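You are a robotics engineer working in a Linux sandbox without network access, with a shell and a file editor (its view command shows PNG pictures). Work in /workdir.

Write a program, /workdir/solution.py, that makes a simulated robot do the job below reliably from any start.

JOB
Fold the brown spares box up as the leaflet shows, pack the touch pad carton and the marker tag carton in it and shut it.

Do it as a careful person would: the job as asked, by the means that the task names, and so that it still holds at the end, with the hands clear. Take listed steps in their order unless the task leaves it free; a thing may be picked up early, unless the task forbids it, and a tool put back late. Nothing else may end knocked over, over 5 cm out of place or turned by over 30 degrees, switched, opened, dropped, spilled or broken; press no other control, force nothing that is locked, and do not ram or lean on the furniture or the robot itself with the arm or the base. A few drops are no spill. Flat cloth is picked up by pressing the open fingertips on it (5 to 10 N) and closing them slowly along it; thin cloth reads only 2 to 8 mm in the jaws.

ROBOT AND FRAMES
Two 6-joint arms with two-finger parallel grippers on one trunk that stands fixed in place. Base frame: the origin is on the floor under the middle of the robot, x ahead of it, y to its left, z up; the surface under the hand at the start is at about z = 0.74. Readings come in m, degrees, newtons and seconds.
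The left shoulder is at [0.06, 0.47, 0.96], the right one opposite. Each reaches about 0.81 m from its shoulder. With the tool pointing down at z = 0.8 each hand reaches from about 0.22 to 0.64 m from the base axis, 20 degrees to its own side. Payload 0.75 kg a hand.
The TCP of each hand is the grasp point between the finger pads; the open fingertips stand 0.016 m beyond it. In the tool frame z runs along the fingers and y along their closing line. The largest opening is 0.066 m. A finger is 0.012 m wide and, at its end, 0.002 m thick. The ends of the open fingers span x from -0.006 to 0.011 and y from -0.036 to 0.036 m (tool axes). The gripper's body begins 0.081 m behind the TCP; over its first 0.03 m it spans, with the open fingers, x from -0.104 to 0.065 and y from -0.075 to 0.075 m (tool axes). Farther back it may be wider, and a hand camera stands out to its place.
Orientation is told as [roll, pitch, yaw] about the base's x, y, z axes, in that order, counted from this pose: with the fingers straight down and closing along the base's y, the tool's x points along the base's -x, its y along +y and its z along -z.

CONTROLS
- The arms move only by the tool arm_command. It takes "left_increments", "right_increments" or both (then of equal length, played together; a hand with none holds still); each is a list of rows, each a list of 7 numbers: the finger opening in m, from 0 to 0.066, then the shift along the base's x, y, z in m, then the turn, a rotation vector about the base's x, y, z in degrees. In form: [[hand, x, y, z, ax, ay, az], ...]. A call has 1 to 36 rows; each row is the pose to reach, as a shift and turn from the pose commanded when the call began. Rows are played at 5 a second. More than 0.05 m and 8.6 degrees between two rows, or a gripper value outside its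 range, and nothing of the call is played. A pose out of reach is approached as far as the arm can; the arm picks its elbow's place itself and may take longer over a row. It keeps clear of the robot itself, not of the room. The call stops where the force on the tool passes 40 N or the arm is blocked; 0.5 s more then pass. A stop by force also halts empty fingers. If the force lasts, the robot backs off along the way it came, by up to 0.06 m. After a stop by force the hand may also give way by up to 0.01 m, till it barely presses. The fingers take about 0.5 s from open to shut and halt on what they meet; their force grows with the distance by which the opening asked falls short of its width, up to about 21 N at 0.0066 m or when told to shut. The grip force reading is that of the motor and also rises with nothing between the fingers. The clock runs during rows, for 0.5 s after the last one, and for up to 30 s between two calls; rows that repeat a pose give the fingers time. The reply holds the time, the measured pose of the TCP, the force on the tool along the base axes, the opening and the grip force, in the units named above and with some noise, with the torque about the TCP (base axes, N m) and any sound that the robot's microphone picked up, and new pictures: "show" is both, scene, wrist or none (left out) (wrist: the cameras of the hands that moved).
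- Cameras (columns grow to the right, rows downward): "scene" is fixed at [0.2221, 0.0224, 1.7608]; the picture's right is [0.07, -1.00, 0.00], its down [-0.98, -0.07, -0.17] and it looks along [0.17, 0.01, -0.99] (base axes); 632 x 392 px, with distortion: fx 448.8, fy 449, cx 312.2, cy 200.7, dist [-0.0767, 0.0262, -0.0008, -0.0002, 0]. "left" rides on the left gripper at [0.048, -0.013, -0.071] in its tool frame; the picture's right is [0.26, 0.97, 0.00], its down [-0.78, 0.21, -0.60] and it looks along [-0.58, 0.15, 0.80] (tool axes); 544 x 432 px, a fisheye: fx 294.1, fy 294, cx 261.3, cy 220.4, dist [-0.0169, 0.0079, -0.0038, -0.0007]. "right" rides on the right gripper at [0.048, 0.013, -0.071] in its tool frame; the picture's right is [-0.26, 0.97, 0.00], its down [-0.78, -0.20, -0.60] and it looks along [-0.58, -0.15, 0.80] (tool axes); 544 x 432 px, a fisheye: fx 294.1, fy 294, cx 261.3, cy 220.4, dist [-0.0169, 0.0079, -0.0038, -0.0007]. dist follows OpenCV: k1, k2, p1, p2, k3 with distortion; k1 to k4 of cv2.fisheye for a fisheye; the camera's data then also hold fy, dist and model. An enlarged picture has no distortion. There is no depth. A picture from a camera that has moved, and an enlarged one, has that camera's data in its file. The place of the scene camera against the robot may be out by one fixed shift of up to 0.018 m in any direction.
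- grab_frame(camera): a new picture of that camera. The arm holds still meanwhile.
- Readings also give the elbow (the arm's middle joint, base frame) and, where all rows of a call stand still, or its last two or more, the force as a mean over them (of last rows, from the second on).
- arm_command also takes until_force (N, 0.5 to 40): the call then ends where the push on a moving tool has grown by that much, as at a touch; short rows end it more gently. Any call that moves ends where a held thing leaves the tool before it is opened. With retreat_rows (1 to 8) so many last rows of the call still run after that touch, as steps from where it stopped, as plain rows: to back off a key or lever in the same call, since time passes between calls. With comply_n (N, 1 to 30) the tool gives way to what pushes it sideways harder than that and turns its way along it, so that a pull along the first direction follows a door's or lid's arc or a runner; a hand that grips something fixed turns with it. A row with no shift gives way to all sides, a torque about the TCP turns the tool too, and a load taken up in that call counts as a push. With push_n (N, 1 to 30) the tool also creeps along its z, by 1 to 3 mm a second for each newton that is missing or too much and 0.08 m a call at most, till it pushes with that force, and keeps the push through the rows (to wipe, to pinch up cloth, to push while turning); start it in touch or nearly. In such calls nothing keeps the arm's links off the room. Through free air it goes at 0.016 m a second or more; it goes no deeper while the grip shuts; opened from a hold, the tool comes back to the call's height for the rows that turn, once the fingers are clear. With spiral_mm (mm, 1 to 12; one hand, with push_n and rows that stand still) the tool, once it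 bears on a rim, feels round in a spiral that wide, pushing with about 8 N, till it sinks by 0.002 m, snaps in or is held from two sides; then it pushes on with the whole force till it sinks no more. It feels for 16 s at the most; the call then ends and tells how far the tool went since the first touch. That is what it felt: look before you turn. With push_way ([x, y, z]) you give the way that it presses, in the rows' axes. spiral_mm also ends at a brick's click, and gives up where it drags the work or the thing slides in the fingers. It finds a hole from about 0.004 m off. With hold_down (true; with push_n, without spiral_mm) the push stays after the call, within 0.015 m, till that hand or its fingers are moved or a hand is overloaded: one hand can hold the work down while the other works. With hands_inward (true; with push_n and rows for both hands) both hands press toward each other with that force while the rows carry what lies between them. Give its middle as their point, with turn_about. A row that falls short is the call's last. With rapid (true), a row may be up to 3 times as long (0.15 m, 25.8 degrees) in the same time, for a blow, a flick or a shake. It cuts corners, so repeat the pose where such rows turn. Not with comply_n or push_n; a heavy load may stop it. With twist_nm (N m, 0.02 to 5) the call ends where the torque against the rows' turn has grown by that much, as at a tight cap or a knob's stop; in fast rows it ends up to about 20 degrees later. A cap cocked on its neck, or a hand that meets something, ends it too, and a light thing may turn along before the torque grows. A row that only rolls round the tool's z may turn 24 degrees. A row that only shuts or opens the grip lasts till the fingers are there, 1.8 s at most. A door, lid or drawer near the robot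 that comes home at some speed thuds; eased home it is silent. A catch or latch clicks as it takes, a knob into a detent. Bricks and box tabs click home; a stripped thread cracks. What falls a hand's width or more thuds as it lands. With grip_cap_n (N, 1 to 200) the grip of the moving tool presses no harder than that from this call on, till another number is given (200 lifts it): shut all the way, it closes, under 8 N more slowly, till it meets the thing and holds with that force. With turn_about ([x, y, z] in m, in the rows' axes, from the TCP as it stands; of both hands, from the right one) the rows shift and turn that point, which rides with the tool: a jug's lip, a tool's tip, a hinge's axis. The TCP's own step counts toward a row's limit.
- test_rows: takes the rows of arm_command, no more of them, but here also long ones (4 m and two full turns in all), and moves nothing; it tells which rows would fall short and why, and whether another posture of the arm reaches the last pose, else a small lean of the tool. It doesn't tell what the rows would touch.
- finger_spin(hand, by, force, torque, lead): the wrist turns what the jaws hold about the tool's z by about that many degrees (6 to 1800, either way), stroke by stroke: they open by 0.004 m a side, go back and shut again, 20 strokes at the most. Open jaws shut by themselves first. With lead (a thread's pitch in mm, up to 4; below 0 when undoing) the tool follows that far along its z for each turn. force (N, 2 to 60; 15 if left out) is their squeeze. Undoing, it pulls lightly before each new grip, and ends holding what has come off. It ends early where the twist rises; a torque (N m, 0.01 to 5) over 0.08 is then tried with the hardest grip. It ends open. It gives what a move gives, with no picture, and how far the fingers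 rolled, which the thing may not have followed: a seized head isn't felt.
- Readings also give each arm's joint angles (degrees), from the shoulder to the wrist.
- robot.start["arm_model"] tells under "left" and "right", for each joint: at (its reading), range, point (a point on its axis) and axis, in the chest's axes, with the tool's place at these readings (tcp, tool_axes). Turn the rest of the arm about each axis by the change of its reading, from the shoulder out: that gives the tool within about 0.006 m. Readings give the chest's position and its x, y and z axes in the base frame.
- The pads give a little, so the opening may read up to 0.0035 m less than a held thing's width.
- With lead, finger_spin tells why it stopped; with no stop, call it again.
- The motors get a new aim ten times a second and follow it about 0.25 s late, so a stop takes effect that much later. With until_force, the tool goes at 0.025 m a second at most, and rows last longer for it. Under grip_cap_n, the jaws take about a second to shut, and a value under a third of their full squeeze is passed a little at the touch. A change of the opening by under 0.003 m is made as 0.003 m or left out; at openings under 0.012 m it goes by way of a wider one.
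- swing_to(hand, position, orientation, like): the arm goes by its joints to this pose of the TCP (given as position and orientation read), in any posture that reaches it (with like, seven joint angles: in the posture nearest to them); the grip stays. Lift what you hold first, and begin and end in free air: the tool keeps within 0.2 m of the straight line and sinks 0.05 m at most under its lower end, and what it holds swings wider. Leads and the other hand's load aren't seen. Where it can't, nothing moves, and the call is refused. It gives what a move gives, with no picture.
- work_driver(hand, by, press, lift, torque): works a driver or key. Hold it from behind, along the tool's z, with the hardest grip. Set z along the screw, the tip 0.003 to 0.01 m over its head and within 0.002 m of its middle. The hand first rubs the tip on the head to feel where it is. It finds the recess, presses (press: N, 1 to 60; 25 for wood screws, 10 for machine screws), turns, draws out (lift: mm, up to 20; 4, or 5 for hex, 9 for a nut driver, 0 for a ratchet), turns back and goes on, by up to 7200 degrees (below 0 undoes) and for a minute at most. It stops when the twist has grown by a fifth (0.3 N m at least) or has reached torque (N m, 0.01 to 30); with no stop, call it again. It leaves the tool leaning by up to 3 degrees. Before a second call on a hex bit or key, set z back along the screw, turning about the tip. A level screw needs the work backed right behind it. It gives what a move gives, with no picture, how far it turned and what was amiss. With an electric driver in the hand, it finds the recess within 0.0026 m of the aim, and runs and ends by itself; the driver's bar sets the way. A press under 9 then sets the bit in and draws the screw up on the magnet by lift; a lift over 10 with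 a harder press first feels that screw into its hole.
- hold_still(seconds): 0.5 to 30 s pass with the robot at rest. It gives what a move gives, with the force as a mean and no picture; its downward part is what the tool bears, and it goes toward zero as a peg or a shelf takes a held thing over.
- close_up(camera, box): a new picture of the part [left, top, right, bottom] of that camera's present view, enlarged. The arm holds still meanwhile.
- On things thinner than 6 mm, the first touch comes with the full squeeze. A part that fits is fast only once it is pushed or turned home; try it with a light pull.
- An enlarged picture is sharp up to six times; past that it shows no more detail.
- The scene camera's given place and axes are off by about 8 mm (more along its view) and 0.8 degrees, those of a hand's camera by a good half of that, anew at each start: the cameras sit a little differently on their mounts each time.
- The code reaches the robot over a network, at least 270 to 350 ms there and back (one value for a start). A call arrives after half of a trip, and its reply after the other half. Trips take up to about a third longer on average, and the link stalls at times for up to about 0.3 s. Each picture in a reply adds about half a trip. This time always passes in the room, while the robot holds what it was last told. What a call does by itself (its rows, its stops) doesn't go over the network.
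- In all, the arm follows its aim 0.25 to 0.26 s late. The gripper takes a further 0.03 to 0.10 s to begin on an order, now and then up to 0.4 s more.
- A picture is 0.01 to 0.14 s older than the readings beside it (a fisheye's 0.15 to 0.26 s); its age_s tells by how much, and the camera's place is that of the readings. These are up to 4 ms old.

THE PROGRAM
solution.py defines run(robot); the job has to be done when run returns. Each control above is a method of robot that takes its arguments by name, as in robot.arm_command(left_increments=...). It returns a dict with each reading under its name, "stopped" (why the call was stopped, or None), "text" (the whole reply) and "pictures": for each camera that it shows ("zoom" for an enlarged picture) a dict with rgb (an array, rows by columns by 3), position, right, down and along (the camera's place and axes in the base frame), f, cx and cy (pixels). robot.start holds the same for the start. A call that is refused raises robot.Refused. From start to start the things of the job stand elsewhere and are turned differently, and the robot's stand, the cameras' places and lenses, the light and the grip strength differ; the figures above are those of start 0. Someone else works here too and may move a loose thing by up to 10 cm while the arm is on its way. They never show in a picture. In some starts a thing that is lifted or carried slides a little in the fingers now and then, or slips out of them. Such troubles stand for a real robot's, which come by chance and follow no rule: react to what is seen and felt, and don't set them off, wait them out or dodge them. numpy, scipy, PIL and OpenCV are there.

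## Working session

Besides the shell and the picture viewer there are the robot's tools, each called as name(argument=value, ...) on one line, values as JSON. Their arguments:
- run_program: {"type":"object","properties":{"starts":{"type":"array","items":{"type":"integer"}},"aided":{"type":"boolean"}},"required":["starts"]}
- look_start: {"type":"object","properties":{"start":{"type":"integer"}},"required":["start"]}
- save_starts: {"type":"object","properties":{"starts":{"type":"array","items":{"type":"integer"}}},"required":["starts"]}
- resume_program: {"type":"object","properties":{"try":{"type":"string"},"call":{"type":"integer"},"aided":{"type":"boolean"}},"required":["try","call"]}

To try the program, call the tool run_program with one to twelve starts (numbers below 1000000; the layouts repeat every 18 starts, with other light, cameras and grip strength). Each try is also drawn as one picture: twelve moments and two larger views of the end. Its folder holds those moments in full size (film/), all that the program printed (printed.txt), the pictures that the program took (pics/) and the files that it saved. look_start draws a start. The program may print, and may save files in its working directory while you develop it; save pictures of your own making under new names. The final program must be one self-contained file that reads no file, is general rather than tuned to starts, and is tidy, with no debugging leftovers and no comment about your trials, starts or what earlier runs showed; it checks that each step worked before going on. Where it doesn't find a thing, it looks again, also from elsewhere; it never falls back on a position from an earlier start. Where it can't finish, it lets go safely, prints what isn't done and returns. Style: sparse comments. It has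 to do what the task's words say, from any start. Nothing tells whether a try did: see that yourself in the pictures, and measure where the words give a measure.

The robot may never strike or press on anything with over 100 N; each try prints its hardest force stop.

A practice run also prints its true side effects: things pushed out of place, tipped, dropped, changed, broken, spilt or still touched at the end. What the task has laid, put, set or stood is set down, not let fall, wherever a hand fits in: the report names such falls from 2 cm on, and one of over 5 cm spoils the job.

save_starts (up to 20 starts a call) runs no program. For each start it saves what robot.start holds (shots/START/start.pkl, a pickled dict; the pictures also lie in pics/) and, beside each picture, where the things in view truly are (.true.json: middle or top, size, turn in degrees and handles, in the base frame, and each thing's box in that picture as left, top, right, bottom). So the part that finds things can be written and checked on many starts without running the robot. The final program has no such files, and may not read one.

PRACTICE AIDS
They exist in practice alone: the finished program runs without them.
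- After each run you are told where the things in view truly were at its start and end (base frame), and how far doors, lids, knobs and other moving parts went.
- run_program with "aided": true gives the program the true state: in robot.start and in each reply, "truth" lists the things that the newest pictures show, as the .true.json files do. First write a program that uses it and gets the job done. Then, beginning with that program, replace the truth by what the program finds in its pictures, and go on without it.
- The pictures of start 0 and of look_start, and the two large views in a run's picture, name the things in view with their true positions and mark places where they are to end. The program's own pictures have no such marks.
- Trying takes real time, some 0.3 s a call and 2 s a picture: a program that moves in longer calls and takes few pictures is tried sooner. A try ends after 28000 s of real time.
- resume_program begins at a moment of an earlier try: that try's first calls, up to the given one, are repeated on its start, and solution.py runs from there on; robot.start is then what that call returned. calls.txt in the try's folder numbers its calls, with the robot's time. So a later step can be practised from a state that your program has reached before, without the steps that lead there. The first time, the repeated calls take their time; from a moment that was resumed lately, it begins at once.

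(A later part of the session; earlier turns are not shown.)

```bash
cd /workdir && cat src/a_geom.py src/b_arms.py
```

```text
"""Fold the spares box up, pack the two cartons in it and shut it.

Lengths are in mm and angles in degrees, except in what goes to or comes from the robot.
Box frame: origin under the middle of the floor, Y toward the lid, Z up, X away from the robot.
"""
import re
from dataclasses import dataclass, replace

import cv2
import numpy as np
from scipy.ndimage import map_coordinates
from scipy.optimize import brentq, least_squares
from scipy.spatial.transform import Rotation

TABLE = 740.0
HANDS = {'left': 1, 'right': -1}
DOWN = np.diag([-1.0, 1.0, -1.0])


class Trouble(Exception):
    """A step cannot go on as planned."""


# Geometry

def vec(*values):
    return np.array(values, float)


def norm(v):
    return float(np.linalg.norm(v))


def sin(angle):
    return np.sin(np.radians(angle))


def cos(angle):
    return np.cos(np.radians(angle))


def heading(v):
    return float(np.degrees(np.arctan2(v[1], v[0])))


def wrap(angle, period=360):
    return (angle + period / 2) % period - period / 2


def rot(x=0.0, y=0.0, z=0.0):
    return cv2.Rodrigues(np.radians(vec(x, y, z)))[0]


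def rotvec(R):
    return Rotation.from_matrix(R).as_rotvec(degrees=True)


def pointing(along, closing):
    """Tool orientation with the fingers along one direction and closing along another."""
    z = vec(*along) / norm(along)
    y = vec(*closing) - z * (z @ closing)
    y /= norm(y)
    return np.column_stack([np.cross(y, z), y, z])


def leaning(to_x, to_y, yaw=0):
    """Tool orientation with the gripper's body leaning toward +x and +y."""
    slope = np.tan(np.radians(vec(-to_y, to_x, 0)))
    tilt = np.degrees(np.arctan(norm(slope))) / max(norm(slope), 1e-9)
    return rot(*slope * tilt) @ rot(z=yaw) @ DOWN


class Pose:
    def __init__(self, p=(0, 0, 0), R=np.eye(3)):
        self.p, self.R = vec(*p), R

    @staticmethod
    def on_table(x, y, yaw):
        return Pose((x, y, TABLE), rot(z=yaw))

    def __mul__(self, other):
        return Pose(self.p + self.R @ other.p, self.R @ other.R)

    def inverse(self):
        return Pose(-self.p @ self.R, self.R.T)

    def turned(self, yaw):
        return self * Pose(R=rot(z=yaw))

    def nudged(self, change):
        return self * Pose(change[:3], rot(*change[3:]))

    def world(self, points):
        return self.p + np.asarray(points, float) @ self.R.T

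    def local(self, points):
        return (points - self.p) @ self.R

    def way(self, point, R, opening, finger=0, gap=None, across=2.5, depth=0, force=(0, 0, 0), **how):
        """Waypoint in this frame for the tip of finger +1 or -1, or for the middle of both tips."""
        spot = vec(across, finger * (opening if gap is None else gap) / 2, 16 - depth)
        return Way(self.world(point), self.R @ R, opening, spot, self.R @ force, **how)


@dataclass
class Way:
    """A spot of the tool is to reach a point, bearing on the work with the given force."""
    point: np.ndarray
    R: np.ndarray
    opening: float
    spot: np.ndarray
    force: np.ndarray
    step: float = 20
    turn: float = 5
    wait: int = 0
    gradual: bool = False
    free: bool = False

    def tool(self):
        return Pose(self.point - self.R @ self.spot, self.R)

    def raised(self, height, **how):
        return replace(Way(self.point + vec(0, 0, height), self.R, self.opening, self.spot, np.zeros(3)), **how)


BASE = Pose.on_table(0, 0, 0)


# Arms

UPPER_ARM, FOREARM, WRIST_TO_TCP = vec(59.55, 0, 300), 300.0, 199.7
GRAVITY_SAG = vec(0, 0.15, 0.15, 0.2, 0.25, 0)
COMPLIANCE = vec(0.6, 0.22, 0.15, 0.5, 0.42, 1.5)
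LOAD_FRICTION = vec(0, 0.105, 0.1, 0, 0, 0)
IDLE_FRICTION = vec(0.1, 0, 0, 0.12, 0.17, 0.12)


def shoulder(hand):
    return vec(60, 470 * HANDS[hand], 960)


def links(hand, q):
    """Pose of the link that follows each joint."""
    side = HANDS[hand]
    turns = rot(z=-side * q[0]), rot(y=q[1]), rot(y=q[2]), rot(z=-side * q[3]), rot(y=q[4]), rot(z=-side * q[5])
    shifts = shoulder(hand), (0, 0, 0), UPPER_ARM, (0, 0, FOREARM), (0, 0, 0), (0, 0, 0)
    chain = [Pose()]
    for shift, turn in zip(shifts, turns):
        chain.append(chain[-1] * Pose(shift, turn))
    return chain[1:]


def tool_pose(hand, q):
    return links(hand, q)[-1] * Pose((0, 0, WRIST_TO_TCP))


def stand(hand, error):
    return Pose(shoulder(hand)).nudged(np.r_[error[6:11], 0]) * Pose(-shoulder(hand))


def true_tool(hand, q, error):
    """An arm's error holds six joint offsets, the shift and tilt of its stand and the shift of its fingers."""
    return stand(hand, error) * tool_pose(hand, q + error[:6]) * Pose(error[11:])


def joints(hand, tool):
    """Joint angles that give a tool pose, or None where it is out of reach."""
    side, upper = HANDS[hand], norm(UPPER_ARM)
    wrist = tool.world((0, 0, -WRIST_TO_TCP)) - shoulder(hand)
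    cosine = (wrist @ wrist - upper ** 2 - FOREARM ** 2) / (2 * upper * FOREARM)
    if abs(cosine) >= 1:
        return None
    bend, crank, yaw = np.degrees(np.arccos(cosine)), heading(UPPER_ARM[[2, 0]]), heading(wrist)
    pitch = heading((wrist[2], norm(wrist[:2]))) - heading((upper + FOREARM * cos(bend), FOREARM * sin(bend)))
    M = (rot(z=yaw) @ rot(y=pitch + bend)).T @ tool.R
    return vec(-side * yaw, pitch - crank, bend + crank, -side * heading(M[:2, 2]),
               heading((M[2, 2], norm(M[:2, 2]))), -side * heading((-M[2, 0], M[2, 1])))


def margin(hand, way):
    """How many degrees a waypoint keeps from the joints' limits and from a straight wrist."""
    q = joints(hand, way.tool())
    if q is None:
        return -99
    return min(64 - q[1], 150 - q[2], (165 - abs(q[3])) / 2, q[4] - 18, 118 - q[4], (165 - abs(q[5])) / 2)


def lag(hand, q, moving, spot=np.zeros(3), force=np.zeros(3)):
    """By how much the soft joints miss their aim, from weight, friction and a force on the work."""
    chain = links(hand, q)
    origins = np.array([link.p for link in chain])
    axes = np.array([link.R[:, 1] if j in (1, 2, 4) else -HANDS[hand] * link.R[:, 2] for j, link in enumerate(chain)])

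    def torque(point, load, count=6):
        return (np.cross(point - origins, load) * axes).sum(1) * (np.arange(6) < count) / 1000

    masses = ((0.8, (origins[0] + origins[2]) / 2, 2), (0.75, (origins[2] + origins[3]) / 2, 3),
              (0.85, chain[-1].world((-12, 0, 90)), 6))
    weight = sum(torque(middle, (0, 0, -9.81 * mass), count) for mass, middle, count in masses)
    work = torque(chain[-1].world(spot + vec(0, 0, WRIST_TO_TCP)), force)
    return weight * GRAVITY_SAG - work * COMPLIANCE - moving * (abs(weight - work) * LOAD_FRICTION + IDLE_FRICTION)


def between(start, end, part):
    return Pose(start.p + (end.p - start.p) * part, rot(*rotvec(end.R @ start.R.T) * part) @ start.R)


def leg_rows(hand, start, end):
    """Number of rows that a leg between two waypoints needs."""
    first, last = joints(hand, start.tool()), joints(hand, end.tool())
    if last is None:
        raise Trouble(f'a pose is out of the {hand} arm\'s reach')
    distance = norm(end.point - start.tool().world(end.spot))
    if end.free:
        return max(abs(last - first).max() / 7, distance / 35)
    return max(distance / end.step, norm(rotvec(end.R @ start.R.T)) / end.turn)


def leg_point(hand, start, end, part):
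    """The waypoint part of the way along a leg: by the joints through free air, else straight."""
    if end.free:
        q = joints(hand, start.tool()) * (1 - part) + joints(hand, end.tool()) * part
        at = tool_pose(hand, q) * Pose(end.spot)
    else:
        at = between(start.tool() * Pose(end.spot), Pose(end.point, end.R), part)
    opening = start.opening + (end.opening - start.opening) * part if end.gradual else end.opening
    return Way(at.p, at.R, opening, end.spot, start.force + (end.force - start.force) * part)


class Arms:
    """Moves the fingertips along waypoints, making up for the arms' errors, sag and friction."""

    def __init__(self, robot):
        self.robot, self.reply = robot, robot.start
        self.error = {hand: np.zeros(14) for hand in HANDS}
        self.moving = {hand: np.zeros(6) for hand in HANDS}
        self.sent, self.goal, self.heard = {}, {}, ''

    def reading(self, hand):
        turn = Rotation.from_euler('xyz', self.reply[hand + '_orientation'], degrees=True)
        return Pose(vec(*self.reply[hand + '_position']) * 1000, turn.as_matrix() @ DOWN)

    def tool(self, hand):
        return true_tool(hand, joints(hand, self.reading(hand)), self.error[hand])

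    def gap(self, hand):
        return self.reply[hand + '_opening'] * 1000

    def tip(self, hand, finger=0, across=2.5):
        return self.tool(hand).world((across, finger * self.gap(hand) / 2, 16))

    def here(self, hand):
        return self.tool(hand).way((0, 0, 0), np.eye(3), self.gap(hand), across=0, depth=16)

    def take_over(self):
        """Gives each arm a known commanded pose, since rows count from that."""
        for hand in HANDS:
            q = joints(hand, Pose((0, 0, 10)) * self.reading(hand))
            aim = tool_pose(hand, q - lag(hand, q, 0))
            angles = Rotation.from_matrix(aim.R @ DOWN).as_euler('xyz', degrees=True)
            self.reply = self.robot.swing_to(hand=hand, position=(aim.p / 1000).tolist(), orientation=angles.tolist(),
                                             like=np.insert(q, 2, 0).tolist())
            self.sent[hand], self.goal[hand] = aim, self.here(hand)

    def dwell(self, seconds):
        self.reply = self.robot.hold_still(seconds=seconds)

    def rise(self, hand, height, **how):
        return self.goal[hand].raised(height, **how)

    def path(self, ways):
        """Rows of waypoints for the hands, which pass their given waypoints together."""
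        rows, starts = [], dict(self.goal)
        for i in range(max(map(len, ways.values()))):
            ends = {hand: own[min(i, len(own) - 1)] for hand, own in ways.items()}
            count = max(1, int(np.ceil(max(leg_rows(hand, starts[hand], end) for hand, end in ends.items()))))
            rows += [{hand: leg_point(hand, starts[hand], end, (k + 1) / count) for hand, end in ends.items()}
                     for k in range(count)]
            rows += rows[-1:] * max(end.wait for end in ends.values())
            starts.update(ends)
        return rows

    def aims(self, path):
        """What to command so that the tools truly follow a path."""
        rows, last = [], {hand: joints(hand, self.reading(hand)) for hand in path[0]}
        for ways in path:
            rows.append({})
            for hand, way in ways.items():
                error = self.error[hand]
                q = joints(hand, stand(hand, error).inverse() * way.tool() * Pose(-error[11:]))
                if q is None or q[1] > 69.5:
                    raise Trouble(f'a pose is out of the {hand} arm\'s reach')
                q -= error[:6]
                moved = abs(q - last[hand]) > 0.06
                self.moving[hand] = np.where(moved, np.sign(q - last[hand]), self.moving[hand])
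                last[hand] = np.where(moved, q, last[hand])
                aim = tool_pose(hand, q - lag(hand, q, self.moving[hand], way.spot, way.force))
                rows[-1][hand] = aim, float(np.clip(way.opening, 0, 66))
        return rows

    def within_limits(self, rows):
        """Splits the rows that are too long for the robot."""
        short, starts = [], dict(self.sent)
        for row in rows:
            count = int(np.ceil(max(max(norm(aim.p - starts[hand].p) / 48, norm(rotvec(aim.R @ starts[hand].R.T)) / 8.4, 1)
                                    for hand, (aim, _) in row.items())))
            short += [{hand: (between(starts[hand], aim, (k + 1) / count), opening) for hand, (aim, opening) in row.items()}
                      for k in range(count)]
            starts = {hand: aim for hand, (aim, _) in row.items()}
        return short

    def play(self, rows, **options):
        for hand in rows[0]:
            start = self.sent[hand]
            options[hand + '_increments'] = [
                [opening / 1000, *((aim.p - start.p) / 1000).tolist(), *rotvec(aim.R @ start.R.T).tolist()]
                for aim, opening in (row[hand] for row in rows)]
        try:
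            self.reply = self.robot.arm_command(**options)
        except self.robot.Refused as refusal:
            raise Trouble(f'a move was refused: {refusal}') from refusal
        self.heard += ' '.join(re.findall('heard:(.*)', self.reply['text']))
        for hand in rows[0]:
            self.sent[hand] = self.reading(hand) if self.reply['stopped'] else rows[-1][hand][0]
        return self.reply['stopped']

    def go(self, ways, cap=None, show=False, carrying=False):
        """Runs the hands through their waypoints; cap limits the squeeze, show asks for their pictures."""
        todo = self.aims(self.path(ways))
        options = {'grip_cap_n': cap} if cap else {}
        while todo:
            todo = self.within_limits(todo)
            size = int(np.ceil(len(todo) / np.ceil(len(todo) / 36)))
            rows, todo = todo[:size], todo[size:]
            stop = self.play(rows, **options, **({'show': 'wrist'} if show and not todo else {}))
            if not stop:
                continue
            row = re.search(r'row (\d+)', stop)
            if carrying or 'left the tool' not in stop or not row:
                self.goal.update({hand: self.here(hand) for hand in ways})
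                raise Trouble(stop)
            todo = rows[max(int(row[1]) - 1, 0):] + todo
        self.goal.update({hand: own[-1] for hand, own in ways.items()})
```

```bash
cd /workdir && cat src/c_model.py src/d_vis.py
```

```text
# Shapes

class Slab:
    """A convex flat piece of a part, with samples along the edges of both its faces."""

    def __init__(self, part, outline, thickness=3):
        corners = np.array(outline, float)
        self.part, self.planes, samples = part, [(0, 0, 1, thickness), (0, 0, -1, 0)], []
        for start, end in zip(corners, np.roll(corners, -1, 0)):
            length = norm(end - start)
            along = (end - start) / length
            out = vec(along[1], -along[0])
            out *= np.sign(out @ (start - corners.mean(0)))
            self.planes.append((*out, 0, out @ start))
            count = int((length - 4) / 5)
            for k in range(count):
                point = start + along * (2 + (length - 4) * (k + 0.5) / count)
                samples += [((*point, z), (*along, 0), (*out, 0), (0, 0, up)) for z, up in ((0, -1), (thickness, 1))]
        self.planes = np.array(self.planes, float)
        self.points, self.along, self.out, self.face = np.array(samples, float).transpose(1, 0, 2)

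    def entry(self, eye, targets):
        """At what part of the way from the eye to each target the slab is met; infinite if never."""
        rate = (targets - eye) @ self.planes[:, :3].T + 1e-12
        at = (self.planes[:, 3] - self.planes[:, :3] @ eye) / rate
        first, last = np.where(rate < 0, at, 0).max(1), np.where(rate > 0, at, np.inf).min(1)
        return np.where(first < last, first, np.inf)


def first_hit(slabs, poses, eye, targets):
    return np.min([slab.entry(poses[slab.part].local(eye), poses[slab.part].local(targets)) for slab in slabs], axis=0)


def mirrored(half):
    return half + [(-x, y) for x, y in half[::-1]]


FLANK = {1: 'far', -1: 'near'}
END = {1: 'back', -1: 'front'}

# Panel: the panel that it hangs on, a point of their crease, and the way it extends from there.
CREASES = {
    'front wall': ('floor', (0, -91.6), (0, -1)),
    'wall top': ('front wall', (0, -139.6), (0, -1)),
    'inner wall': ('wall top', (0, -146.5), (0, -1)),
    'back wall': ('floor', (0, 91.6), (0, 1)),
    'lid': ('back wall', (0, 139.7), (0, 1)),
    'flap': ('lid', (0, 312.8), (0, 1)),
    **{f'{flank} side': ('floor', (86.5 * sx, 0), (sx, 0)) for sx, flank in FLANK.items()},
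    **{f'{flank} wing': ('lid', (81.8 * sx, 0), (sx, 0)) for sx, flank in FLANK.items()},
    **{f'{flank} {end} ear': (f'{flank} side', (0, 88.2 * sy), (0, sy)) for flank in FLANK.values() for sy, end in END.items()},
}
MIDDLE_PANELS = {
    'floor': [(86.5, -91.6), (86.5, 91.6)],
    'front wall': [(88, -139.6), (88, -91.6)],
    'wall top': [(84, -146.5), (84, -139.6)],
    'inner wall': [(81, -193), (83.5, -146.5)],
    'back wall': [(86.7, 91.6), (86.7, 139.7)],
    'lid': [(82.5, 139.7), (82.5, 312.8)],
    'flap': [(77, 312.8), (66, 352.3)],
}
FLANK_PANELS = {
    '{} side': [(86.5, -88.2), (134.8, -88.2), (134.8, 88.2), (86.5, 88.2)],
    '{} front ear': [(90, -88.2), (90, -148.5), (122.5, -148.5), (133, -130), (133, -88.2)],
    '{} back ear': [(90, 88.2), (133, 88.2), (133, 124), (122.5, 143), (90, 143)],
    '{} wing': [(81.8, 146), (88, 147), (95.5, 150.5), (110.6, 167.5), (122, 189), (122, 290.6), (81.8, 305.7)],
    'inner wall': [(30, -193), (33, -196), (62, -196), (65, -193)],
}
BOX_SLABS = [Slab(name, mirrored(half)) for name, half in MIDDLE_PANELS.items()] + [
    Slab(name.format(flank), [(x * sx, y) for x, y in outline])
    for name, outline in FLANK_PANELS.items() for sx, flank in FLANK.items()]


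def panels(floor, folds):
    """Pose of each panel, given the floor's pose and the angles of the creases."""
    poses = {'floor': floor}
    for name, (parent, (x, y), (dx, dy)) in CREASES.items():
        angle, crease = folds.get(name, 0), vec(x, y, 1.5)
        turn = rot(dy * angle, -dx * angle)
        poses[name] = poses[parent] * Pose(crease - turn @ crease, turn)
    return poses


@dataclass
class Carton:
    """Size, and colour as the step in warmth and green from the table's."""
    name: str
    width: float
    length: float
    height: float
    hue: tuple

    def slabs(self):
        x, y = self.width / 2, self.length / 2
        return [Slab('carton', mirrored([(x, -y), (x, y)]), self.height)]


CARD_HUE = (0.8, 0.0)
CARTONS = (Carton('touch pad carton', 52, 115, 19, (-0.55, 0.33)), Carton('marker tag carton', 50, 100, 18, (1.55, 0.05)))


# Pictures

class Picture:
    """A picture with its camera, and its colours as steps in warmth and green from the table's."""

    def __init__(self, data):
        self.data = data
        self.given = Pose(vec(*data['position']) * 1000, np.column_stack([data['right'], data['down'], data['along']]))
        self.camera = self.given
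        logs = np.log(cv2.GaussianBlur(data['rgb'].astype(np.float32), (0, 0), 0.7) + 4)
        self.light = logs.mean(2)
        colour = np.dstack([logs[..., 0] - logs[..., 2], logs[..., 1] - (logs[..., 0] + logs[..., 2]) / 2])
        self.colour = colour - self.table_colour(colour[self.light > np.log(60)][::5])
        self.table = (np.linalg.norm(self.colour, axis=2) < 0.13) & (self.light > np.log(40))

    @staticmethod
    def table_colour(samples):
        """The bluest colour that covers a fair part of the picture."""
        samples = samples[abs(samples[:, 1] - 0.03) < 0.1]
        for warmth in np.arange(-0.6, -0.02, 0.02):
            if (abs(samples[:, 0] - warmth) < 0.04).sum() > 800:
                for _ in range(4):
                    colour = np.median(samples[abs(samples[:, 0] - warmth) < 0.08], axis=0)
                    warmth = colour[0]
                return colour
        return vec(-0.2, 0.03)

    def share(self, hue):
        """How far each pixel's colour lies from the table's (0) toward a hue (1), and where it is that hue."""
        share = self.colour @ hue / norm(hue) ** 2
        aside = abs(self.colour @ (-hue[1], hue[0])) / norm(hue)
        return share, (share > 0.62) & (share < 1.5) & (aside < 0.08 + 0.08 * norm(hue)) & (self.light > np.log(25))

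    def project(self, points, camera=None):
        data = self.data
        x, y, z = np.moveaxis((camera or self.camera).local(points), -1, 0)
        k = data.get('dist')
        if data.get('model') == 'fisheye':
            radius = np.hypot(x, y) + 1e-9
            angle = np.minimum(np.arctan2(radius, z), 1.4)
            scale = angle * np.polyval([*k[::-1], 1], angle ** 2) / radius
            x, y = x * scale, y * scale
        else:
            x, y = x / np.maximum(z, 1), y / np.maximum(z, 1)
            if k is not None:
                r2 = np.minimum(x * x + y * y, 2)
                scale = 1 + r2 * (k[0] + r2 * (k[1] + r2 * k[4]))
                x, y = (x * scale + 2 * k[2] * x * y + k[3] * (r2 + 2 * x * x),
                        y * scale + 2 * k[3] * x * y + k[2] * (r2 + 2 * y * y))
        return np.stack([data['cx'] + data['f'] * x, data['cy'] + data.get('fy', data['f']) * y], axis=-1)

    def at(self, image, points):
        return sample(image, self.project(points), 0)


def sample(image, pixels, order=1):
    return map_coordinates(image.astype(np.float32), [pixels[..., 1], pixels[..., 0]], order=order)


def unit(vectors):
    return vectors / (np.linalg.norm(vectors, axis=-1, keepdims=True) + 1e-12)


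class Contour:
    """The samples of a shape's outline against the table that a camera sees."""

    def __init__(self, picture, camera, slabs, poses):
        rows = []
        for index, slab in enumerate(slabs):
            pose = poses[slab.part]
            sight = pose.local(camera.p) - slab.points
            rim = (sight * slab.out).sum(1) * (sight * slab.face).sum(1) < 0
            away = unit(np.cross(slab.along, sight))
            away *= np.sign((away * (slab.out + slab.face)).sum(1, keepdims=True))
            rows.append(np.column_stack([np.full(len(rim), index), slab.points, pose.world(slab.points),
                                         slab.along @ pose.R.T, away @ pose.R.T])[rim])
        index, local, points, along, away = np.split(np.vstack(rows), [1, 4, 7, 10], axis=1)
        pixels = picture.project(points, camera)
        normals = unit(picture.project(points + along, camera) - pixels)[:, ::-1] * (1, -1)
        scale = (normals * (picture.project(points + away, camera) - pixels)).sum(1, keepdims=True)
        seen = (pixels > 4).all(1) & (pixels < vec(*picture.table.shape[::-1]) - 5).all(1)
        for offset in (0.3, 2, 5):
            seen &= np.isinf(first_hit(slabs, poses, camera.p, points + away * offset / abs(scale)))
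        self.picture = picture
        self.index, self.local = index[seen, 0].astype(int), local[seen]
        self.pixels, self.normals = pixels[seen], (normals * np.sign(scale))[seen]

    def match(self, hue, reach):
        """Looks across the outline, up to reach pixels either way, for a step from the hue to the table."""
        share, inside = self.picture.share(hue)
        offsets = np.arange(-reach - 3, reach + 3.1, 0.5)
        line = self.pixels[:, None] + self.normals[:, None] * offsets[:, None]
        level, inside, table = sample(share, line), sample(inside, line, 0), sample(self.picture.table, line, 0)
        step = (level[:, 3:-9] - level[:, 9:-3]) * inside[:, :-12] * table[:, 12:] * (1 - 0.2 * abs(offsets[6:-6]) / reach)
        best, rows = step.argmax(1), np.arange(len(step))[:, None]
        near = best[:, None] + np.arange(13)
        slope = np.maximum(-np.diff(level[rows, near], axis=1), 0) ** 2 + 1e-12
        self.shift = (slope * (offsets[near[:, 1:]] - 0.25)).sum(1) / slope.sum(1)
        self.found = step.max(1, initial=0) > 0.3

    def misfit(self, camera, turns, shifts):
        """Pixels by which the outline misses the steps found, with each slab turned and shifted as given."""
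        index, use = self.index[self.found], self.found
        pixels = self.picture.project(shifts[index] + np.einsum('nij,nj->ni', turns[index], self.local[use]), camera)
        return ((pixels - self.pixels[use]) * self.normals[use]).sum(1) - self.shift[use]


def fit_edges(pictures, slabs, hue, predict, spread, reaches, further=lambda change: ()):
    """Finds the change, of about the given spread, at which predict's cameras and poses match the pictures."""
    change, contours = np.zeros(len(spread)), []
    for reach in reaches:
        cameras, poses = predict(change * spread)
        contours = [Contour(picture, camera, slabs, poses) for picture, camera in zip(pictures, cameras)]
        for contour in contours:
            contour.match(hue, reach)

        def misfit(guess):
            moved, placed = predict(guess * spread)
            turns, shifts = (np.array([getattr(placed[slab.part], key) for slab in slabs]) for key in 'Rp')
            error = np.concatenate([contour.misfit(camera, turns, shifts) for contour, camera in zip(contours, moved)])
            return np.r_[np.sign(error) * np.sqrt(np.log1p((error * 4 / reach) ** 2)), guess, further(guess * spread)]

        change = least_squares(misfit, change, method='lm', max_nfev=4 * (len(change) + 1)).x
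    return change * spread, contours


def table_grid(x, y, half, cell, z=TABLE):
    steps = np.arange(-half, half + 0.1, cell)
    return np.dstack([*np.meshgrid(x + steps, y + steps, indexing='ij'), np.full((len(steps),) * 2, z)])


def search_box(picture, pose, folds, turns):
    """Coarse pose of the box anywhere within reach, from its shape in a view of the whole table."""
    cell, grid = 5, table_grid(400, 0, 650, 5)
    seen = picture.at(picture.share(CARD_HUE)[1], grid) - picture.at(picture.table, grid)
    patch = table_grid(*pose.p[:2], 380, cell)
    shape = np.isfinite(first_hit(BOX_SLABS, panels(pose, folds), picture.camera.p, patch.reshape(-1, 3)))
    shape = shape.reshape(patch.shape[:2]).astype(np.float32)
    shape = 2 * shape - cv2.dilate(shape, np.ones((9, 9)))
    middle, found = len(shape) // 2, []
    for turn in turns:
        turned = cv2.warpAffine(shape, cv2.getRotationMatrix2D((middle, middle), turn, 1), shape.shape)
        _, score, _, (col, row) = cv2.minMaxLoc(cv2.matchTemplate(seen, turned, cv2.TM_CCORR))
        found.append((score / abs(shape).sum(), *grid[row + middle, col + middle, :2], heading(pose.R[:, 0]) + turn))
    score, *place = max(found)
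    return Pose.on_table(*place) if score > 0.25 else None


def search_carton(picture, carton):
    """Coarse pose of a carton from its coloured rim, or None."""
    grid = table_grid(400, -100, 500, 2, TABLE + carton.height * 0.7)
    rim = picture.at(picture.share(carton.hue)[1], grid).astype(np.uint8)
    _, labels, stats, _ = cv2.connectedComponentsWithStats(cv2.dilate(rim, np.ones((9, 9))))
    for label in np.argsort(-stats[1:, cv2.CC_STAT_AREA])[:3] + 1:
        middle, size, angle = cv2.minAreaRect(grid[(labels == label) & (rim > 0), :2].astype(np.float32))
        if abs(min(size) - carton.width) < 16 and abs(max(size) - carton.length) < 20:
            return Pose.on_table(*middle, angle + 90 * (size[0] > size[1]))
    return None
```

```bash
cd /workdir && cat src/e_eyes.py src/f_job.py src/g_run.py
```

```text
# Looking

# TCP, lean toward x and y, and yaw of the left hand's views of the flat blank; the right hand's are mirrored.
CALIBRATION_VIEWS = (
    ((340, 200, 140), 10, 0, -90), ((440, 290, 160), 0, 35, -60), ((470, 130, 120), 0, 40, -90),
    ((400, 130, 110), -35, 0, 0), ((330, 170, 220), 0, 10, 0), ((420, 130, 110), 20, 10, 60),
    ((440, 250, 180), -30, 40, 115), ((420, 250, 130), 15, 30, 140),
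)
ARM_SPREAD = vec(1, 1, 1, 2, 2, 3, 3, 3, 3, 0.3, 0.3, 1, 1, 1)
MOUNT_SPREAD = vec(3, 3, 3, 0.5, 0.5, 0.5)
SCENE_SPREAD = vec(12, 12, 12, 0.8, 0.8, 0.8)
FINGER_CORNERS = np.array([(8.5, -33.1, 16), (8.5, 33.1, 16)])


def finger_corners(pictures):
    """Pixels of the open fingertips' inner corners, which stay dark in all pictures of a hand."""
    first, corners = pictures[0], []
    light = np.exp(np.max([picture.light for picture in pictures], axis=0))
    for inward, guess in zip((0.4, -0.4), first.project(FINGER_CORNERS, first.seat)):
        window = guess + np.dstack(np.meshgrid(*[np.arange(-32, 32, 0.25)] * 2))
        level = sample(light, window)
        dark = window[level < np.percentile(level, 5) * 0.55 + np.percentile(level, 70) * 0.45]
        corners.append(dark[np.argmax(dark @ (inward, -1))])
    return np.array(corners)


def slid(pose, change):
    return pose * Pose((change[0], change[1], 0), rot(z=change[2]))


class Eyes:
    """Takes pictures and knows where the cameras truly are."""

    def __init__(self, robot, arms):
        self.robot, self.arms = robot, arms
        self.mount = {camera: np.zeros(6) for camera in ('left', 'right', 'scene')}

    @staticmethod
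    def place(picture, error, mount):
        """True pose of a picture's camera, given the errors of its arm and of its mount."""
        if picture.source == 'scene':
            return Pose(picture.given.p + mount[:3], rot(*mount[3:]) @ picture.given.R)
        return true_tool(picture.source, picture.joints, error) * picture.seat.nudged(mount)

    def develop(self, source, data):
        picture = Picture(data)
        picture.source = source
        if source in HANDS:
            picture.joints = joints(source, self.arms.reading(source))
            picture.seat = self.arms.reading(source).inverse() * picture.given
        return self.recall(picture)

    def recall(self, picture):
        picture.camera = self.place(picture, self.arms.error.get(picture.source), self.mount[picture.source])
        return picture

    def from_hands(self, ways, **options):
        """Moves the hands, lets them settle and returns their pictures."""
        self.arms.go({hand: [*own[:-1], replace(own[-1], wait=2)] for hand, own in ways.items()}, show=True, **options)
        return [self.develop(hand, self.arms.reply['pictures'][hand]) for hand in ways]

    def overview(self):
        self.arms.go({hand: [BASE.way((300, 500 * side, 260), leaning(0, 0, -10 * side), 66, free=True, wait=2)]
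                      for hand, side in HANDS.items()}, cap=200)
        return self.develop('scene', self.robot.grab_frame(camera='scene')['pictures']['scene'])

    def close_up(self, overview, points):
        """Enlarged scene picture that holds the points."""
        pixels, size = overview.project(points), vec(*overview.table.shape[::-1])
        corners = np.clip([pixels.min(0) - 12, pixels.max(0) + 12], 0, size - 1)
        reply = self.robot.close_up(camera='scene', box=[int(v) for v in corners.ravel()])
        return self.develop('scene', reply['pictures']['zoom'])

    def calibrate(self, blank, overview):
        """Fits joint offsets and camera mounts to views of the flat blank; returns its pose, or None."""
        pictures = [self.close_up(overview, blank.world([(x, y, 0) for x in (-135, 135) for y in (-196, 352)]))]
        for (x, y, z), to_x, to_y, yaw in CALIBRATION_VIEWS:
            pictures += self.from_hands({hand: [BASE.way((x, y * side, z), leaning(to_x, to_y * side, yaw * side), 66, free=True)]
                                         for hand, side in HANDS.items()})
        return self.adjust(blank, pictures)

    def adjust(self, blank, pictures):
        views = {hand: [picture for picture in pictures if picture.source == hand] for hand in HANDS}
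        corners = {hand: finger_corners(own) for hand, own in views.items()}

        def split(change):
            errors = dict(zip(HANDS, change[3:31].reshape(2, 14)))
            return slid(blank, change), errors, dict(zip(self.mount, change[31:].reshape(3, 6)))

        def predict(change):
            pose, errors, mounts = split(change)
            return [self.place(p, errors.get(p.source), mounts[p.source]) for p in pictures], panels(pose, {})

        def fingers(change):
            mounts = split(change)[2]
            return np.ravel([own[0].project(FINGER_CORNERS, own[0].seat.nudged(mounts[hand])) - corners[hand]
                             for hand, own in views.items()])

        spread = np.r_[20, 20, 2, ARM_SPREAD, ARM_SPREAD, MOUNT_SPREAD, MOUNT_SPREAD, SCENE_SPREAD]
        change, contours = fit_edges(pictures, BOX_SLABS, CARD_HUE, predict, spread, (60, 36, 18, 8, 4, 3), fingers)
        shifts = [abs(contour.shift[contour.found]) for contour in contours]
        self.contours = contours
        if sum(len(shift) > 30 and np.median(shift) < 1.2 for shift in shifts) < 0.7 * len(pictures):
            return None
        pose, self.arms.error, self.mount = split(change)
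        return pose


# The job

WORK_PLACE = Pose.on_table(395, 35, 0)
ACROSS = pointing((0, 0, -1), (-1, 0, 0))
BLANK_HULL = np.float32(mirrored([(83, -196), (135, -148), (135, 143), (122, 305), (66, 352)]))
SIDE_WIDTH = 48.3


def toward_shoulder(hand, point, least=8):
    """Orientation for touching a point from above, leaning as much as its distance needs."""
    away = (point - shoulder(hand))[:2]
    lean = np.interp(norm(away), (480, 640), (least, 30))
    return rot(z=heading(away)) @ rot(y=-lean) @ DOWN


def room_round(blank, things):
    return min((-cv2.pointPolygonTest(BLANK_HULL, tuple(point[:2]), True) for point in blank.local(things)), default=99)


def drag_route(start, things):
    """Poses of the flat blank on a way to the work place that keeps off the things, and where to press on it."""
    places = [Pose((dx, dy, 0)) * WORK_PLACE for dx in (0, -15, 15) for dy in range(0, 61, 10)]
    goal = max(places, key=lambda place: min(room_round(place, things), 15) - norm(place.p - WORK_PLACE.p) / 10)
    turn = np.clip(wrap(-heading(start.R[:, 0])), -70, 70)
    goal = Pose(goal.p, start.turned(turn).R)
    spots = {hand: vec(0, 55, 3) + 115 * side * start.R.T @ rot(z=-turn / 2)[:, 1] for hand, side in HANDS.items()}
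    shifts = [vec(dx, dy, 0) for dx in range(-90, 91, 30) for dy in range(-30, 91, 30)]
    routes = []
    for stops in [[start, goal]] + [[start, Pose(start.p + s, start.R), Pose(start.p + s, goal.R), goal] for s in shifts]:
        route = [between(a, b, part) for a, b in zip(stops, stops[1:]) for part in np.arange(1, 7) / 6]
        if all(pose.world(spot)[0] > 275 for pose in route for spot in spots.values()) or len(stops) == 2:
            length = sum(norm(a.p - b.p) for a, b in zip(stops, stops[1:]))
            routes.append((min(min(room_round(pose, things) for pose in route[2:]), 8) - length / 100 - len(stops), route))
    return max(routes, key=lambda scored: scored[0])[1], spots


class Job:
    def __init__(self, robot):
        self.arms = Arms(robot)
        self.eyes = Eyes(robot, self.arms)
        self.go = self.arms.go
        self.box, self.folds = WORK_PLACE, dict.fromkeys(CREASES, 0.0)
        self.things = np.zeros((0, 3))

    # Knowing the state

    def find_blank(self):
        for _ in range(3):
            overview = self.eyes.overview()
            blank = search_box(overview, WORK_PLACE, {}, range(-180, 180, 3))
            cartons = self.eyes.close_up(overview, BASE.world([(x, y, 0) for x in (180, 700) for y in (-420, 30)]))
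            blank = blank and self.eyes.calibrate(blank, overview)
            if blank:
                self.box = blank
                self.eyes.recall(cartons)
                found = [(search_carton(cartons, carton), carton) for carton in CARTONS]
                self.things = np.vstack([self.things] + [pose.world(c.slabs()[0].points[::6]) for pose, c in found if pose])
                return
        raise Trouble('the flat blank was not found')

    def survey(self):
        def view(y, z):
            return [Pose(self.box.p).way((-40, y, z), DOWN, 66, free=True)]

        pictures = self.eyes.from_hands({'left': view(170, 265), 'right': view(-110, 215)}, cap=200)
        self.measure(pictures)

    def measure(self, pictures):
        pass

    def approach(self, ways):
        pictures = self.eyes.from_hands(ways, cap=200)

    # Steps

    def drag(self):
        route, spots = drag_route(self.box, self.things)

        def press(hand, pose, height=0, **how):
            point = pose.world(spots[hand])
            return Pose().way(point + vec(0, 0, height), toward_shoulder(hand, point), 0, **how)

        def stroke(hand):
            ways = [press(hand, self.box, 15, wait=1), press(hand, self.box, force=(0, 0, -8), step=5)]
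            for last, pose in zip([self.box] + route, route):
                pull = 4 * unit(pose.world(spots[hand]) - last.world(spots[hand]))
                ways.append(press(hand, pose, force=pull + vec(0, 0, -8), step=8))
            return ways + [press(hand, route[-1], wait=1), press(hand, route[-1], 30), press(hand, route[-1], 90)]

        self.approach({hand: [press(hand, self.box, 70, free=True)] for hand in HANDS})
        self.go({hand: stroke(hand) for hand in HANDS})
        self.box = route[-1]

    def prise_side(self, sx):
        """Gets a side off the table: one hand pinches its edge up a little, then the other rolls it higher."""
        lifter, roller = ('left', 'right')[::sx]
        press, level, start = (0, 0, -20), -3.2, -1.5

        def lift(tilt, opening, z=2, **how):
            return self.box.turned(90 - 90 * sx).way((71, 68, z), rot(y=-tilt) @ ACROSS, opening, 1, **how)

        def roll(tilt, opening, z=2, x=81, **how):
            R = rot(y=-tilt) @ rot(x=np.interp(tilt, (3, 22), (25, 8))) @ ACROSS
            return self.box.turned(90 - 90 * sx).way((x, -68, z), R, opening, 1, across=8.5, **how)

        def edge(angle, tilt):
            """The side's edge as seen from the finger on the floor: along the jaws and across them."""
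            return vec(5.5 + SIDE_WIDTH * cos(angle), SIDE_WIDTH * sin(angle) - 3) @ rot(z=tilt)[:2, :2]

        def span(tilt):
            return edge(brentq(lambda angle: edge(angle, tilt)[1] - edge(8, start)[1], -12, tilt + 46), tilt)[0]

        self.approach({lifter: [lift(level, 66, 120, free=True), lift(level, 66, 60)],
                       roller: [roll(start, 58, 120, free=True), roll(start, 58, 60)]})
        self.go({lifter: [lift(level, 66, 15, wait=2), lift(level, 66, 3, step=4), lift(level, 66, force=press)],
                 roller: [roll(start, 58, 15), roll(start, 58, 3, step=4), roll(start, 58, force=press)]})
        self.go({lifter: [lift(level, 0, gap=62, wait=5, force=press)]}, cap=7)
        self.go({lifter: [lift(tilt, 0, gap=self.arms.gap(lifter), force=press) for tilt in range(-2, 4)]})
        self.go({roller: [roll(start, 0, gap=53, wait=5, force=press)]}, cap=8)
        self.go({lifter: [lift(3, 66, 3, wait=1), lift(3, 66, 30), self.box.turned(90 - 90 * sx).way((71, 170, 120), ACROSS, 66)]})
        slack = self.arms.gap(roller) - span(start)
        self.go({roller: [roll(tilt, 0, gap=span(tilt) + slack, force=press) for tilt in np.linspace(start, 50, 24)[1:]]})
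        x = sx * self.box.local(self.arms.tip(roller, 1, 8.5))[0]
        self.go({roller: [roll(25, 0, x=x, gap=self.arms.gap(roller) + 1, force=(0, 0, -12)),
                          roll(25, 62, 6, x, wait=2), roll(20, 62, 90, x)]})
        self.folds[f'{FLANK[sx]} side'] = 25

    def raise_side(self, sx, aim=148):
        """Pushes a side well past upright, since it springs back, while the other hand holds the floor down."""
        pusher, holder = ('left', 'right')[::sx]
        R, y = rot(x=-20) @ ACROSS, 22

        def frame():
            return self.box.turned(90 - 90 * sx)

        def hold(z, push=0, press=0, **how):
            return frame().way((-40, -35, z), leaning(-15, -26), 0, force=(push, 0, -press), **how)

        def outside(z, **how):
            return frame().way((142, y, z), R, 40, -1, **how)

        def under(angle):
            point = (86 + SIDE_WIDTH * cos(angle), y, np.interp(angle, (25, 45, 80), (6, 15, 30)))
            return frame().way(point, R, 40, -1, force=(-min(angle / 8, 6), 0, 1), step=5)

        def spring(angle):
            return 0.049 * angle + 1.2 + np.interp(angle, (135, 150), (0, 7))

        def over(angle, force, **how):
            inward, radius = vec(-sin(angle), 0, cos(angle)), np.interp(angle, (90, 125), (33, 40))
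            point = vec(86.5 + radius * cos(angle), y, 2.5 + radius * sin(angle)) - 1.5 * inward
            return frame().way(point, R, 40, -1, force=force * inward, **how)

        self.approach({holder: [hold(100, free=True), hold(55)], pusher: [outside(120, free=True), outside(60)]})
        self.go({holder: [hold(15), hold(4, step=5), hold(2, 0, 22)], pusher: [outside(30), outside(6, wait=1), under(25)]})
        self.go({holder: [hold(2, 3, 22), hold(2, 4, 22)],
                 pusher: [under(angle) for angle in (35, 45, 55, 65, 80)] + [over(90, spring(90), step=5)]})
        self.go({pusher: [over(angle, spring(angle), step=5) for angle in np.linspace(95, aim, 10)]})
        force = spring(aim)
        for _ in range(3):
            tip = frame().local(self.arms.tip(pusher, -1))
            short = aim - heading((tip[0] - 86.5, tip[2] - 2.5)) - 2
            if short < 3:
                break
            force += min(0.7 * short, 5)
            self.go({pusher: [over(aim, force, wait=1)]})
        self.arms.dwell(5)
        self.go({holder: [hold(2, 2, 22), hold(2, 0, 22)],
                 pusher: [over(angle, spring(angle) / 4, step=8) for angle in (130, 110, 90, 75)] + [over(75, 0).raised(70)]})
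        self.go({holder: [hold(20), hold(110)]})
        self.folds[f'{FLANK[sx]} side'] = 88

    def fold_ear(self, sx, sy, gap=27):
        """Sweeps an ear round with one finger and pinches it toward its side, which the other hand holds."""
        pusher, holder = ('left', 'right')[::sy]
        flat = pointing((0, 0, -1), (sy, 0, 0))
        R = rot(x=(-25 if (sx, sy) == (1, -1) else -15) * sy) @ flat

        def hold(z, opening, **how):
            point = ((86.5 + 0.05 * z) * sx, -58 if sy > 0 else 42, z)
            return self.box.way(point, rot(y=3 * sx) @ rot(x=22 * sy) @ flat, opening, **how)

        def sweep(angle, opening, **how):
            along, inward = vec(-sx * sin(angle), sy * cos(angle), 0), vec(-sx * cos(angle), -sy * sin(angle), 0)
            finger = 1.5 + 11 * abs(sin(angle)) + 9 * max(cos(angle), 0)
            point = vec(88.5 * sx, 88.2 * sy, 48) + 32 * along - finger * inward
            return self.box.way(point, R, opening, -sx * sy, depth=21, force=(angle + 30) / 120 * inward, **how)

        def jaws(x, y, z, opening, **how):
            return self.box.way((x * sx, y * sy, z), R, opening, depth=21, **how)

        self.approach({holder: [hold(110, 36, free=True), hold(70, 36)],
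                       pusher: [sweep(-35, 0).raised(80, free=True), sweep(-35, 0).raised(45)]})
        self.go({holder: [hold(10, 36, step=10), hold(10, 0, wait=4), hold(7, 0, force=(0, 0, -14))], pusher: [sweep(-35, 0)]})
        self.go({pusher: [sweep(angle, np.interp(angle, (10, 55), (0, 66)), step=7, gradual=True) for angle in range(-25, 116, 10)]
                 + [jaws(67, 62, 48, 46, gradual=True, step=5), jaws(90 - gap / 2, 62, 48, gap, gradual=True, step=2, wait=3)]})
        self.arms.dwell(4)
        self.go({pusher: [jaws(70, 62, 48, 50, gradual=True, step=4), jaws(65, 72, 48, 66, step=5),
                          jaws(62, 104, 53, 66, step=8), jaws(62, 104, 120, 66)]})
        self.go({holder: [hold(9, 0), hold(9, 30, wait=2), hold(90, 30)]})
        self.folds[f'{FLANK[sx]} {END[sy]} ear'] = 88

    def roll_front(self):
        """Lifts the front wall, rolls the inner wall over the ears and squeezes it home."""
        def hold(z, opening, tilt=0, **how):
            tilted = self.box * Pose((0, 91.6, 0), rot(x=-tilt))
            return tilted.way((-86.5, -56.6, z), rot(x=-14) @ ACROSS, opening, **how)

        def fork(y, z, lean, opening, **how):
            return self.box.way((0, y, z), rot(x=lean) @ DOWN, opening, 1, **how)

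        def lift(angle):
            return fork(-91.6 - 90 * cos(angle), 1.5 + 90 * sin(angle), np.interp(angle, (20, 85), (52, 45)),
                        np.interp(angle, (45, 85), (0, 46)), force=(0, 2 * sin(angle), 2 * cos(angle)), step=8, gradual=True)

        def roll(angle):
            top, lean = np.interp(angle, (0, 45, 76, 114), (0, 34, 64, 98)), np.interp(angle, (60, 90, 130), (45, 33, 13))
            onward, force = vec(cos(angle), -sin(angle)), np.interp(angle, (0, 45, 110), (1.5, 3, 5))
            y, z = vec(-91.6, 49.6) + 6.9 * vec(sin(top), cos(top)) + 39 * vec(sin(angle), cos(angle)) - 1.5 * onward
            opening = np.clip((y + 93) / cos(lean), 46 * (angle < 80), 64)
            return fork(y, z, lean, opening, force=(0, max(force * onward[0], 1), force * onward[1]), step=6, gradual=True)

        def astride(y, z, opening, press=0, **how):
            return self.box.way((0, y, z), DOWN, opening, force=(0, 0, -press), **how)

        self.approach({'left': [hold(110, 36, free=True), hold(70, 36)], 'right': [fork(-222, 110, 52, 0, free=True)]})
        self.go({'left': [hold(10, 36, step=10), hold(10, 0, wait=4)] + [hold(10, 0, tilt) for tilt in (4, 8, 12, 16)]})
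        self.go({'right': [fork(-222, 58, 52, 0), fork(-177, 27, 52, 0, step=10)]})
        self.go({'left': [hold(10, 0, tilt) for tilt in (12, 8, 4, 0)] + [hold(7, 0, force=(0, 0, -16))]})
        self.go({'right': [lift(angle) for angle in range(20, 90, 8)]})
        self.go({'right': [roll(angle) for angle in (15, 30, 45, 60, 75, 90, 105, 120, 130)]})
        self.go({'right': [astride(-76, 16, 33, 8, step=3, gradual=True), astride(-78.5, 11, 28, 12, step=3, gradual=True, wait=1),
                           astride(-78.5, 3, 28, 16, step=3, wait=2)]})
        self.go({'right': [astride(-78.5, 3, 28, 5), astride(-84, 3, 0, 3, step=3, wait=4)]})
        self.go({'right': [astride(-88, 3, 0, wait=4), astride(-88, 3, 0, 10, wait=4)]})
        self.go({'right': [astride(-88, 5, 0), astride(-88, 5, 40, wait=3), astride(-88, 100, 40)]})
        self.go({'left': [hold(9, 0), hold(9, 30, wait=2), hold(90, 30)]})
        self.folds.update({'front wall': 90, 'wall top': 85, 'inner wall': 95})

    def seat_front(self):
        """Presses the rolled wall down, so that its tabs click into the floor."""
        def top(z, press=0, **how):
            return self.box.way((0, -88, z), rot(x=15) @ pointing((0, 0, -1), (1, 0, 0)), 50, force=(0, 0, -press), **how)

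        self.approach({'right': [top(110, free=True)]})
        self.go({'right': [top(62, wait=1), top(52, 8, step=4, wait=2), top(52, 16, wait=2), top(56), top(110)]})

    def hold_front(self, z, opening, tilt=0, **how):
        return (self.box * Pose((0, -93, 0), rot(x=tilt))).way((0, 4.8, z), DOWN, opening, **how)

    def raise_back(self):
        """Tips the box so that a finger gets under the lid, and swings lid and back wall upright."""
        def under(y, z, push=0, **how):
            return self.box.way((np.interp(y, (200, 330), (0, -25)), y, z), rot(x=-58) @ DOWN, 0, force=(0, -push, 0), **how)

        def arc(angle, **how):
            radius = np.interp(angle, (13, 35, 50, 70, 86), (232, 222, 200, 170, 140))
            return under(91.6 + radius * cos(angle), 1.5 + radius * sin(angle), **how)

        hold = self.hold_front
        self.approach({'right': [hold(110, 44, free=True), hold(75, 44)], 'left': [under(400, 120, free=True)]})
        self.go({'right': [hold(12, 44, step=10), hold(12, 0, wait=4)] + [hold(12, 0, tilt) for tilt in (5, 10, 15, 20, 24)]})
        self.go({'left': [under(385, 85), arc(13, step=10)]})
        self.go({'right': [hold(12, 0, tilt) for tilt in (18, 12, 6, 0)] + [hold(9, 0, force=(0, 0, -14))]})
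        self.go({'left': [arc(angle, step=12) for angle in range(20, 87, 6)]
                 + [under(103, 70, 2, step=10), under(102, 50, 3, step=5), under(94, 42, 5, step=4, wait=2)]})
        self.arms.dwell(5)
        self.go({'left': [under(125, 35, step=8), under(200, 60), under(330, 140), under(390, 170), under(390, 270)]})
        self.go({'right': [hold(11, 0), hold(11, 40, wait=2), hold(100, 40)]})
        self.folds['back wall'] = 38

    def fold_wing(self, sx, aim=151):
        """Pinches a wing and rolls it far over its crease, while the other hand holds the box."""
        def grip(angle, opening, out=0, **how):
            slant = np.interp(angle, (20, 90), (0, 28))
            wing = panels(self.box, self.folds)['lid'] * Pose((81.8 * sx, 278, 1.5), rot(y=-angle * sx))
            return wing.way((27 * sx, 0, 0), rot(z=-slant * sx) @ pointing((0, -1, 0), (0, 0, sx)), opening, depth=-out, **how)

        hold, start = self.hold_front, self.folds[f'{FLANK[sx]} wing']
        self.approach({'right': [hold(110, 44, free=True), hold(75, 44)], 'left': [grip(start, 60, 100, free=True), grip(start, 60, 60)]})
        self.go({'right': [hold(12, 44, step=10), hold(12, 0, wait=4), hold(9, 0, force=(0, 0, -14))],
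                 'left': [grip(start, 60, step=10), grip(start, 0, wait=5)]})
        self.go({'left': [grip(angle, 0, turn=7) for angle in np.linspace(start, aim, 11)[1:]]})
        self.arms.dwell(5)
        self.go({'left': [grip(angle, 0, turn=7) for angle in (130, 110, 90)] + [grip(90, 30, wait=3), grip(90, 30, 100)]})
        self.go({'right': [hold(11, 0), hold(11, 40, wait=2), hold(100, 40)]})
        self.folds[f'{FLANK[sx]} wing'] = 85

    def fold_flap(self, aim=92):
        """Bends the flap square; it springs half way back, which later holds the lid shut."""
        def grip(angle, y, opening, give=0, **how):
            folds = {'back wall': self.folds['back wall'] - give / 2, 'lid': self.folds['lid'] - give / 2, 'flap': angle}
            return panels(self.box, folds)['flap'].way((0, y, 1.5), pointing((0, -1, 0), (0, 0, -1)), opening, **how)

        hold, start = self.hold_front, self.folds['flap']
        give = max(self.folds['back wall'] + self.folds['lid'] - 52, 0)
        self.approach({'right': [hold(110, 44, free=True), hold(75, 44)], 'left': [grip(start, 410, 60, free=True), grip(start, 385, 60)]})
        self.go({'right': [hold(12, 44, step=10), hold(12, 0, wait=4), hold(9, 0, force=(0, 0, -14))],
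                 'left': [grip(start, 322, 60, step=10), grip(start, 322, 0, wait=5)]})
        self.go({'left': [grip(start + (aim - start) * part, 322, 0, give * part) for part in np.arange(1, 8) / 7]})
        self.go({'left': [grip(45 + (aim - 45) * part, 322, 0, give * part) for part in (0.67, 0.33, 0)]
                 + [grip(45, 322, 30, wait=3), grip(45, 395, 30)]})
        self.go({'right': [hold(11, 0), hold(11, 40, wait=2), hold(100, 40)]})
        self.folds['flap'] = 44


def run(robot):
    job = Job(robot)
    job.arms.take_over()
    job.find_blank()
```

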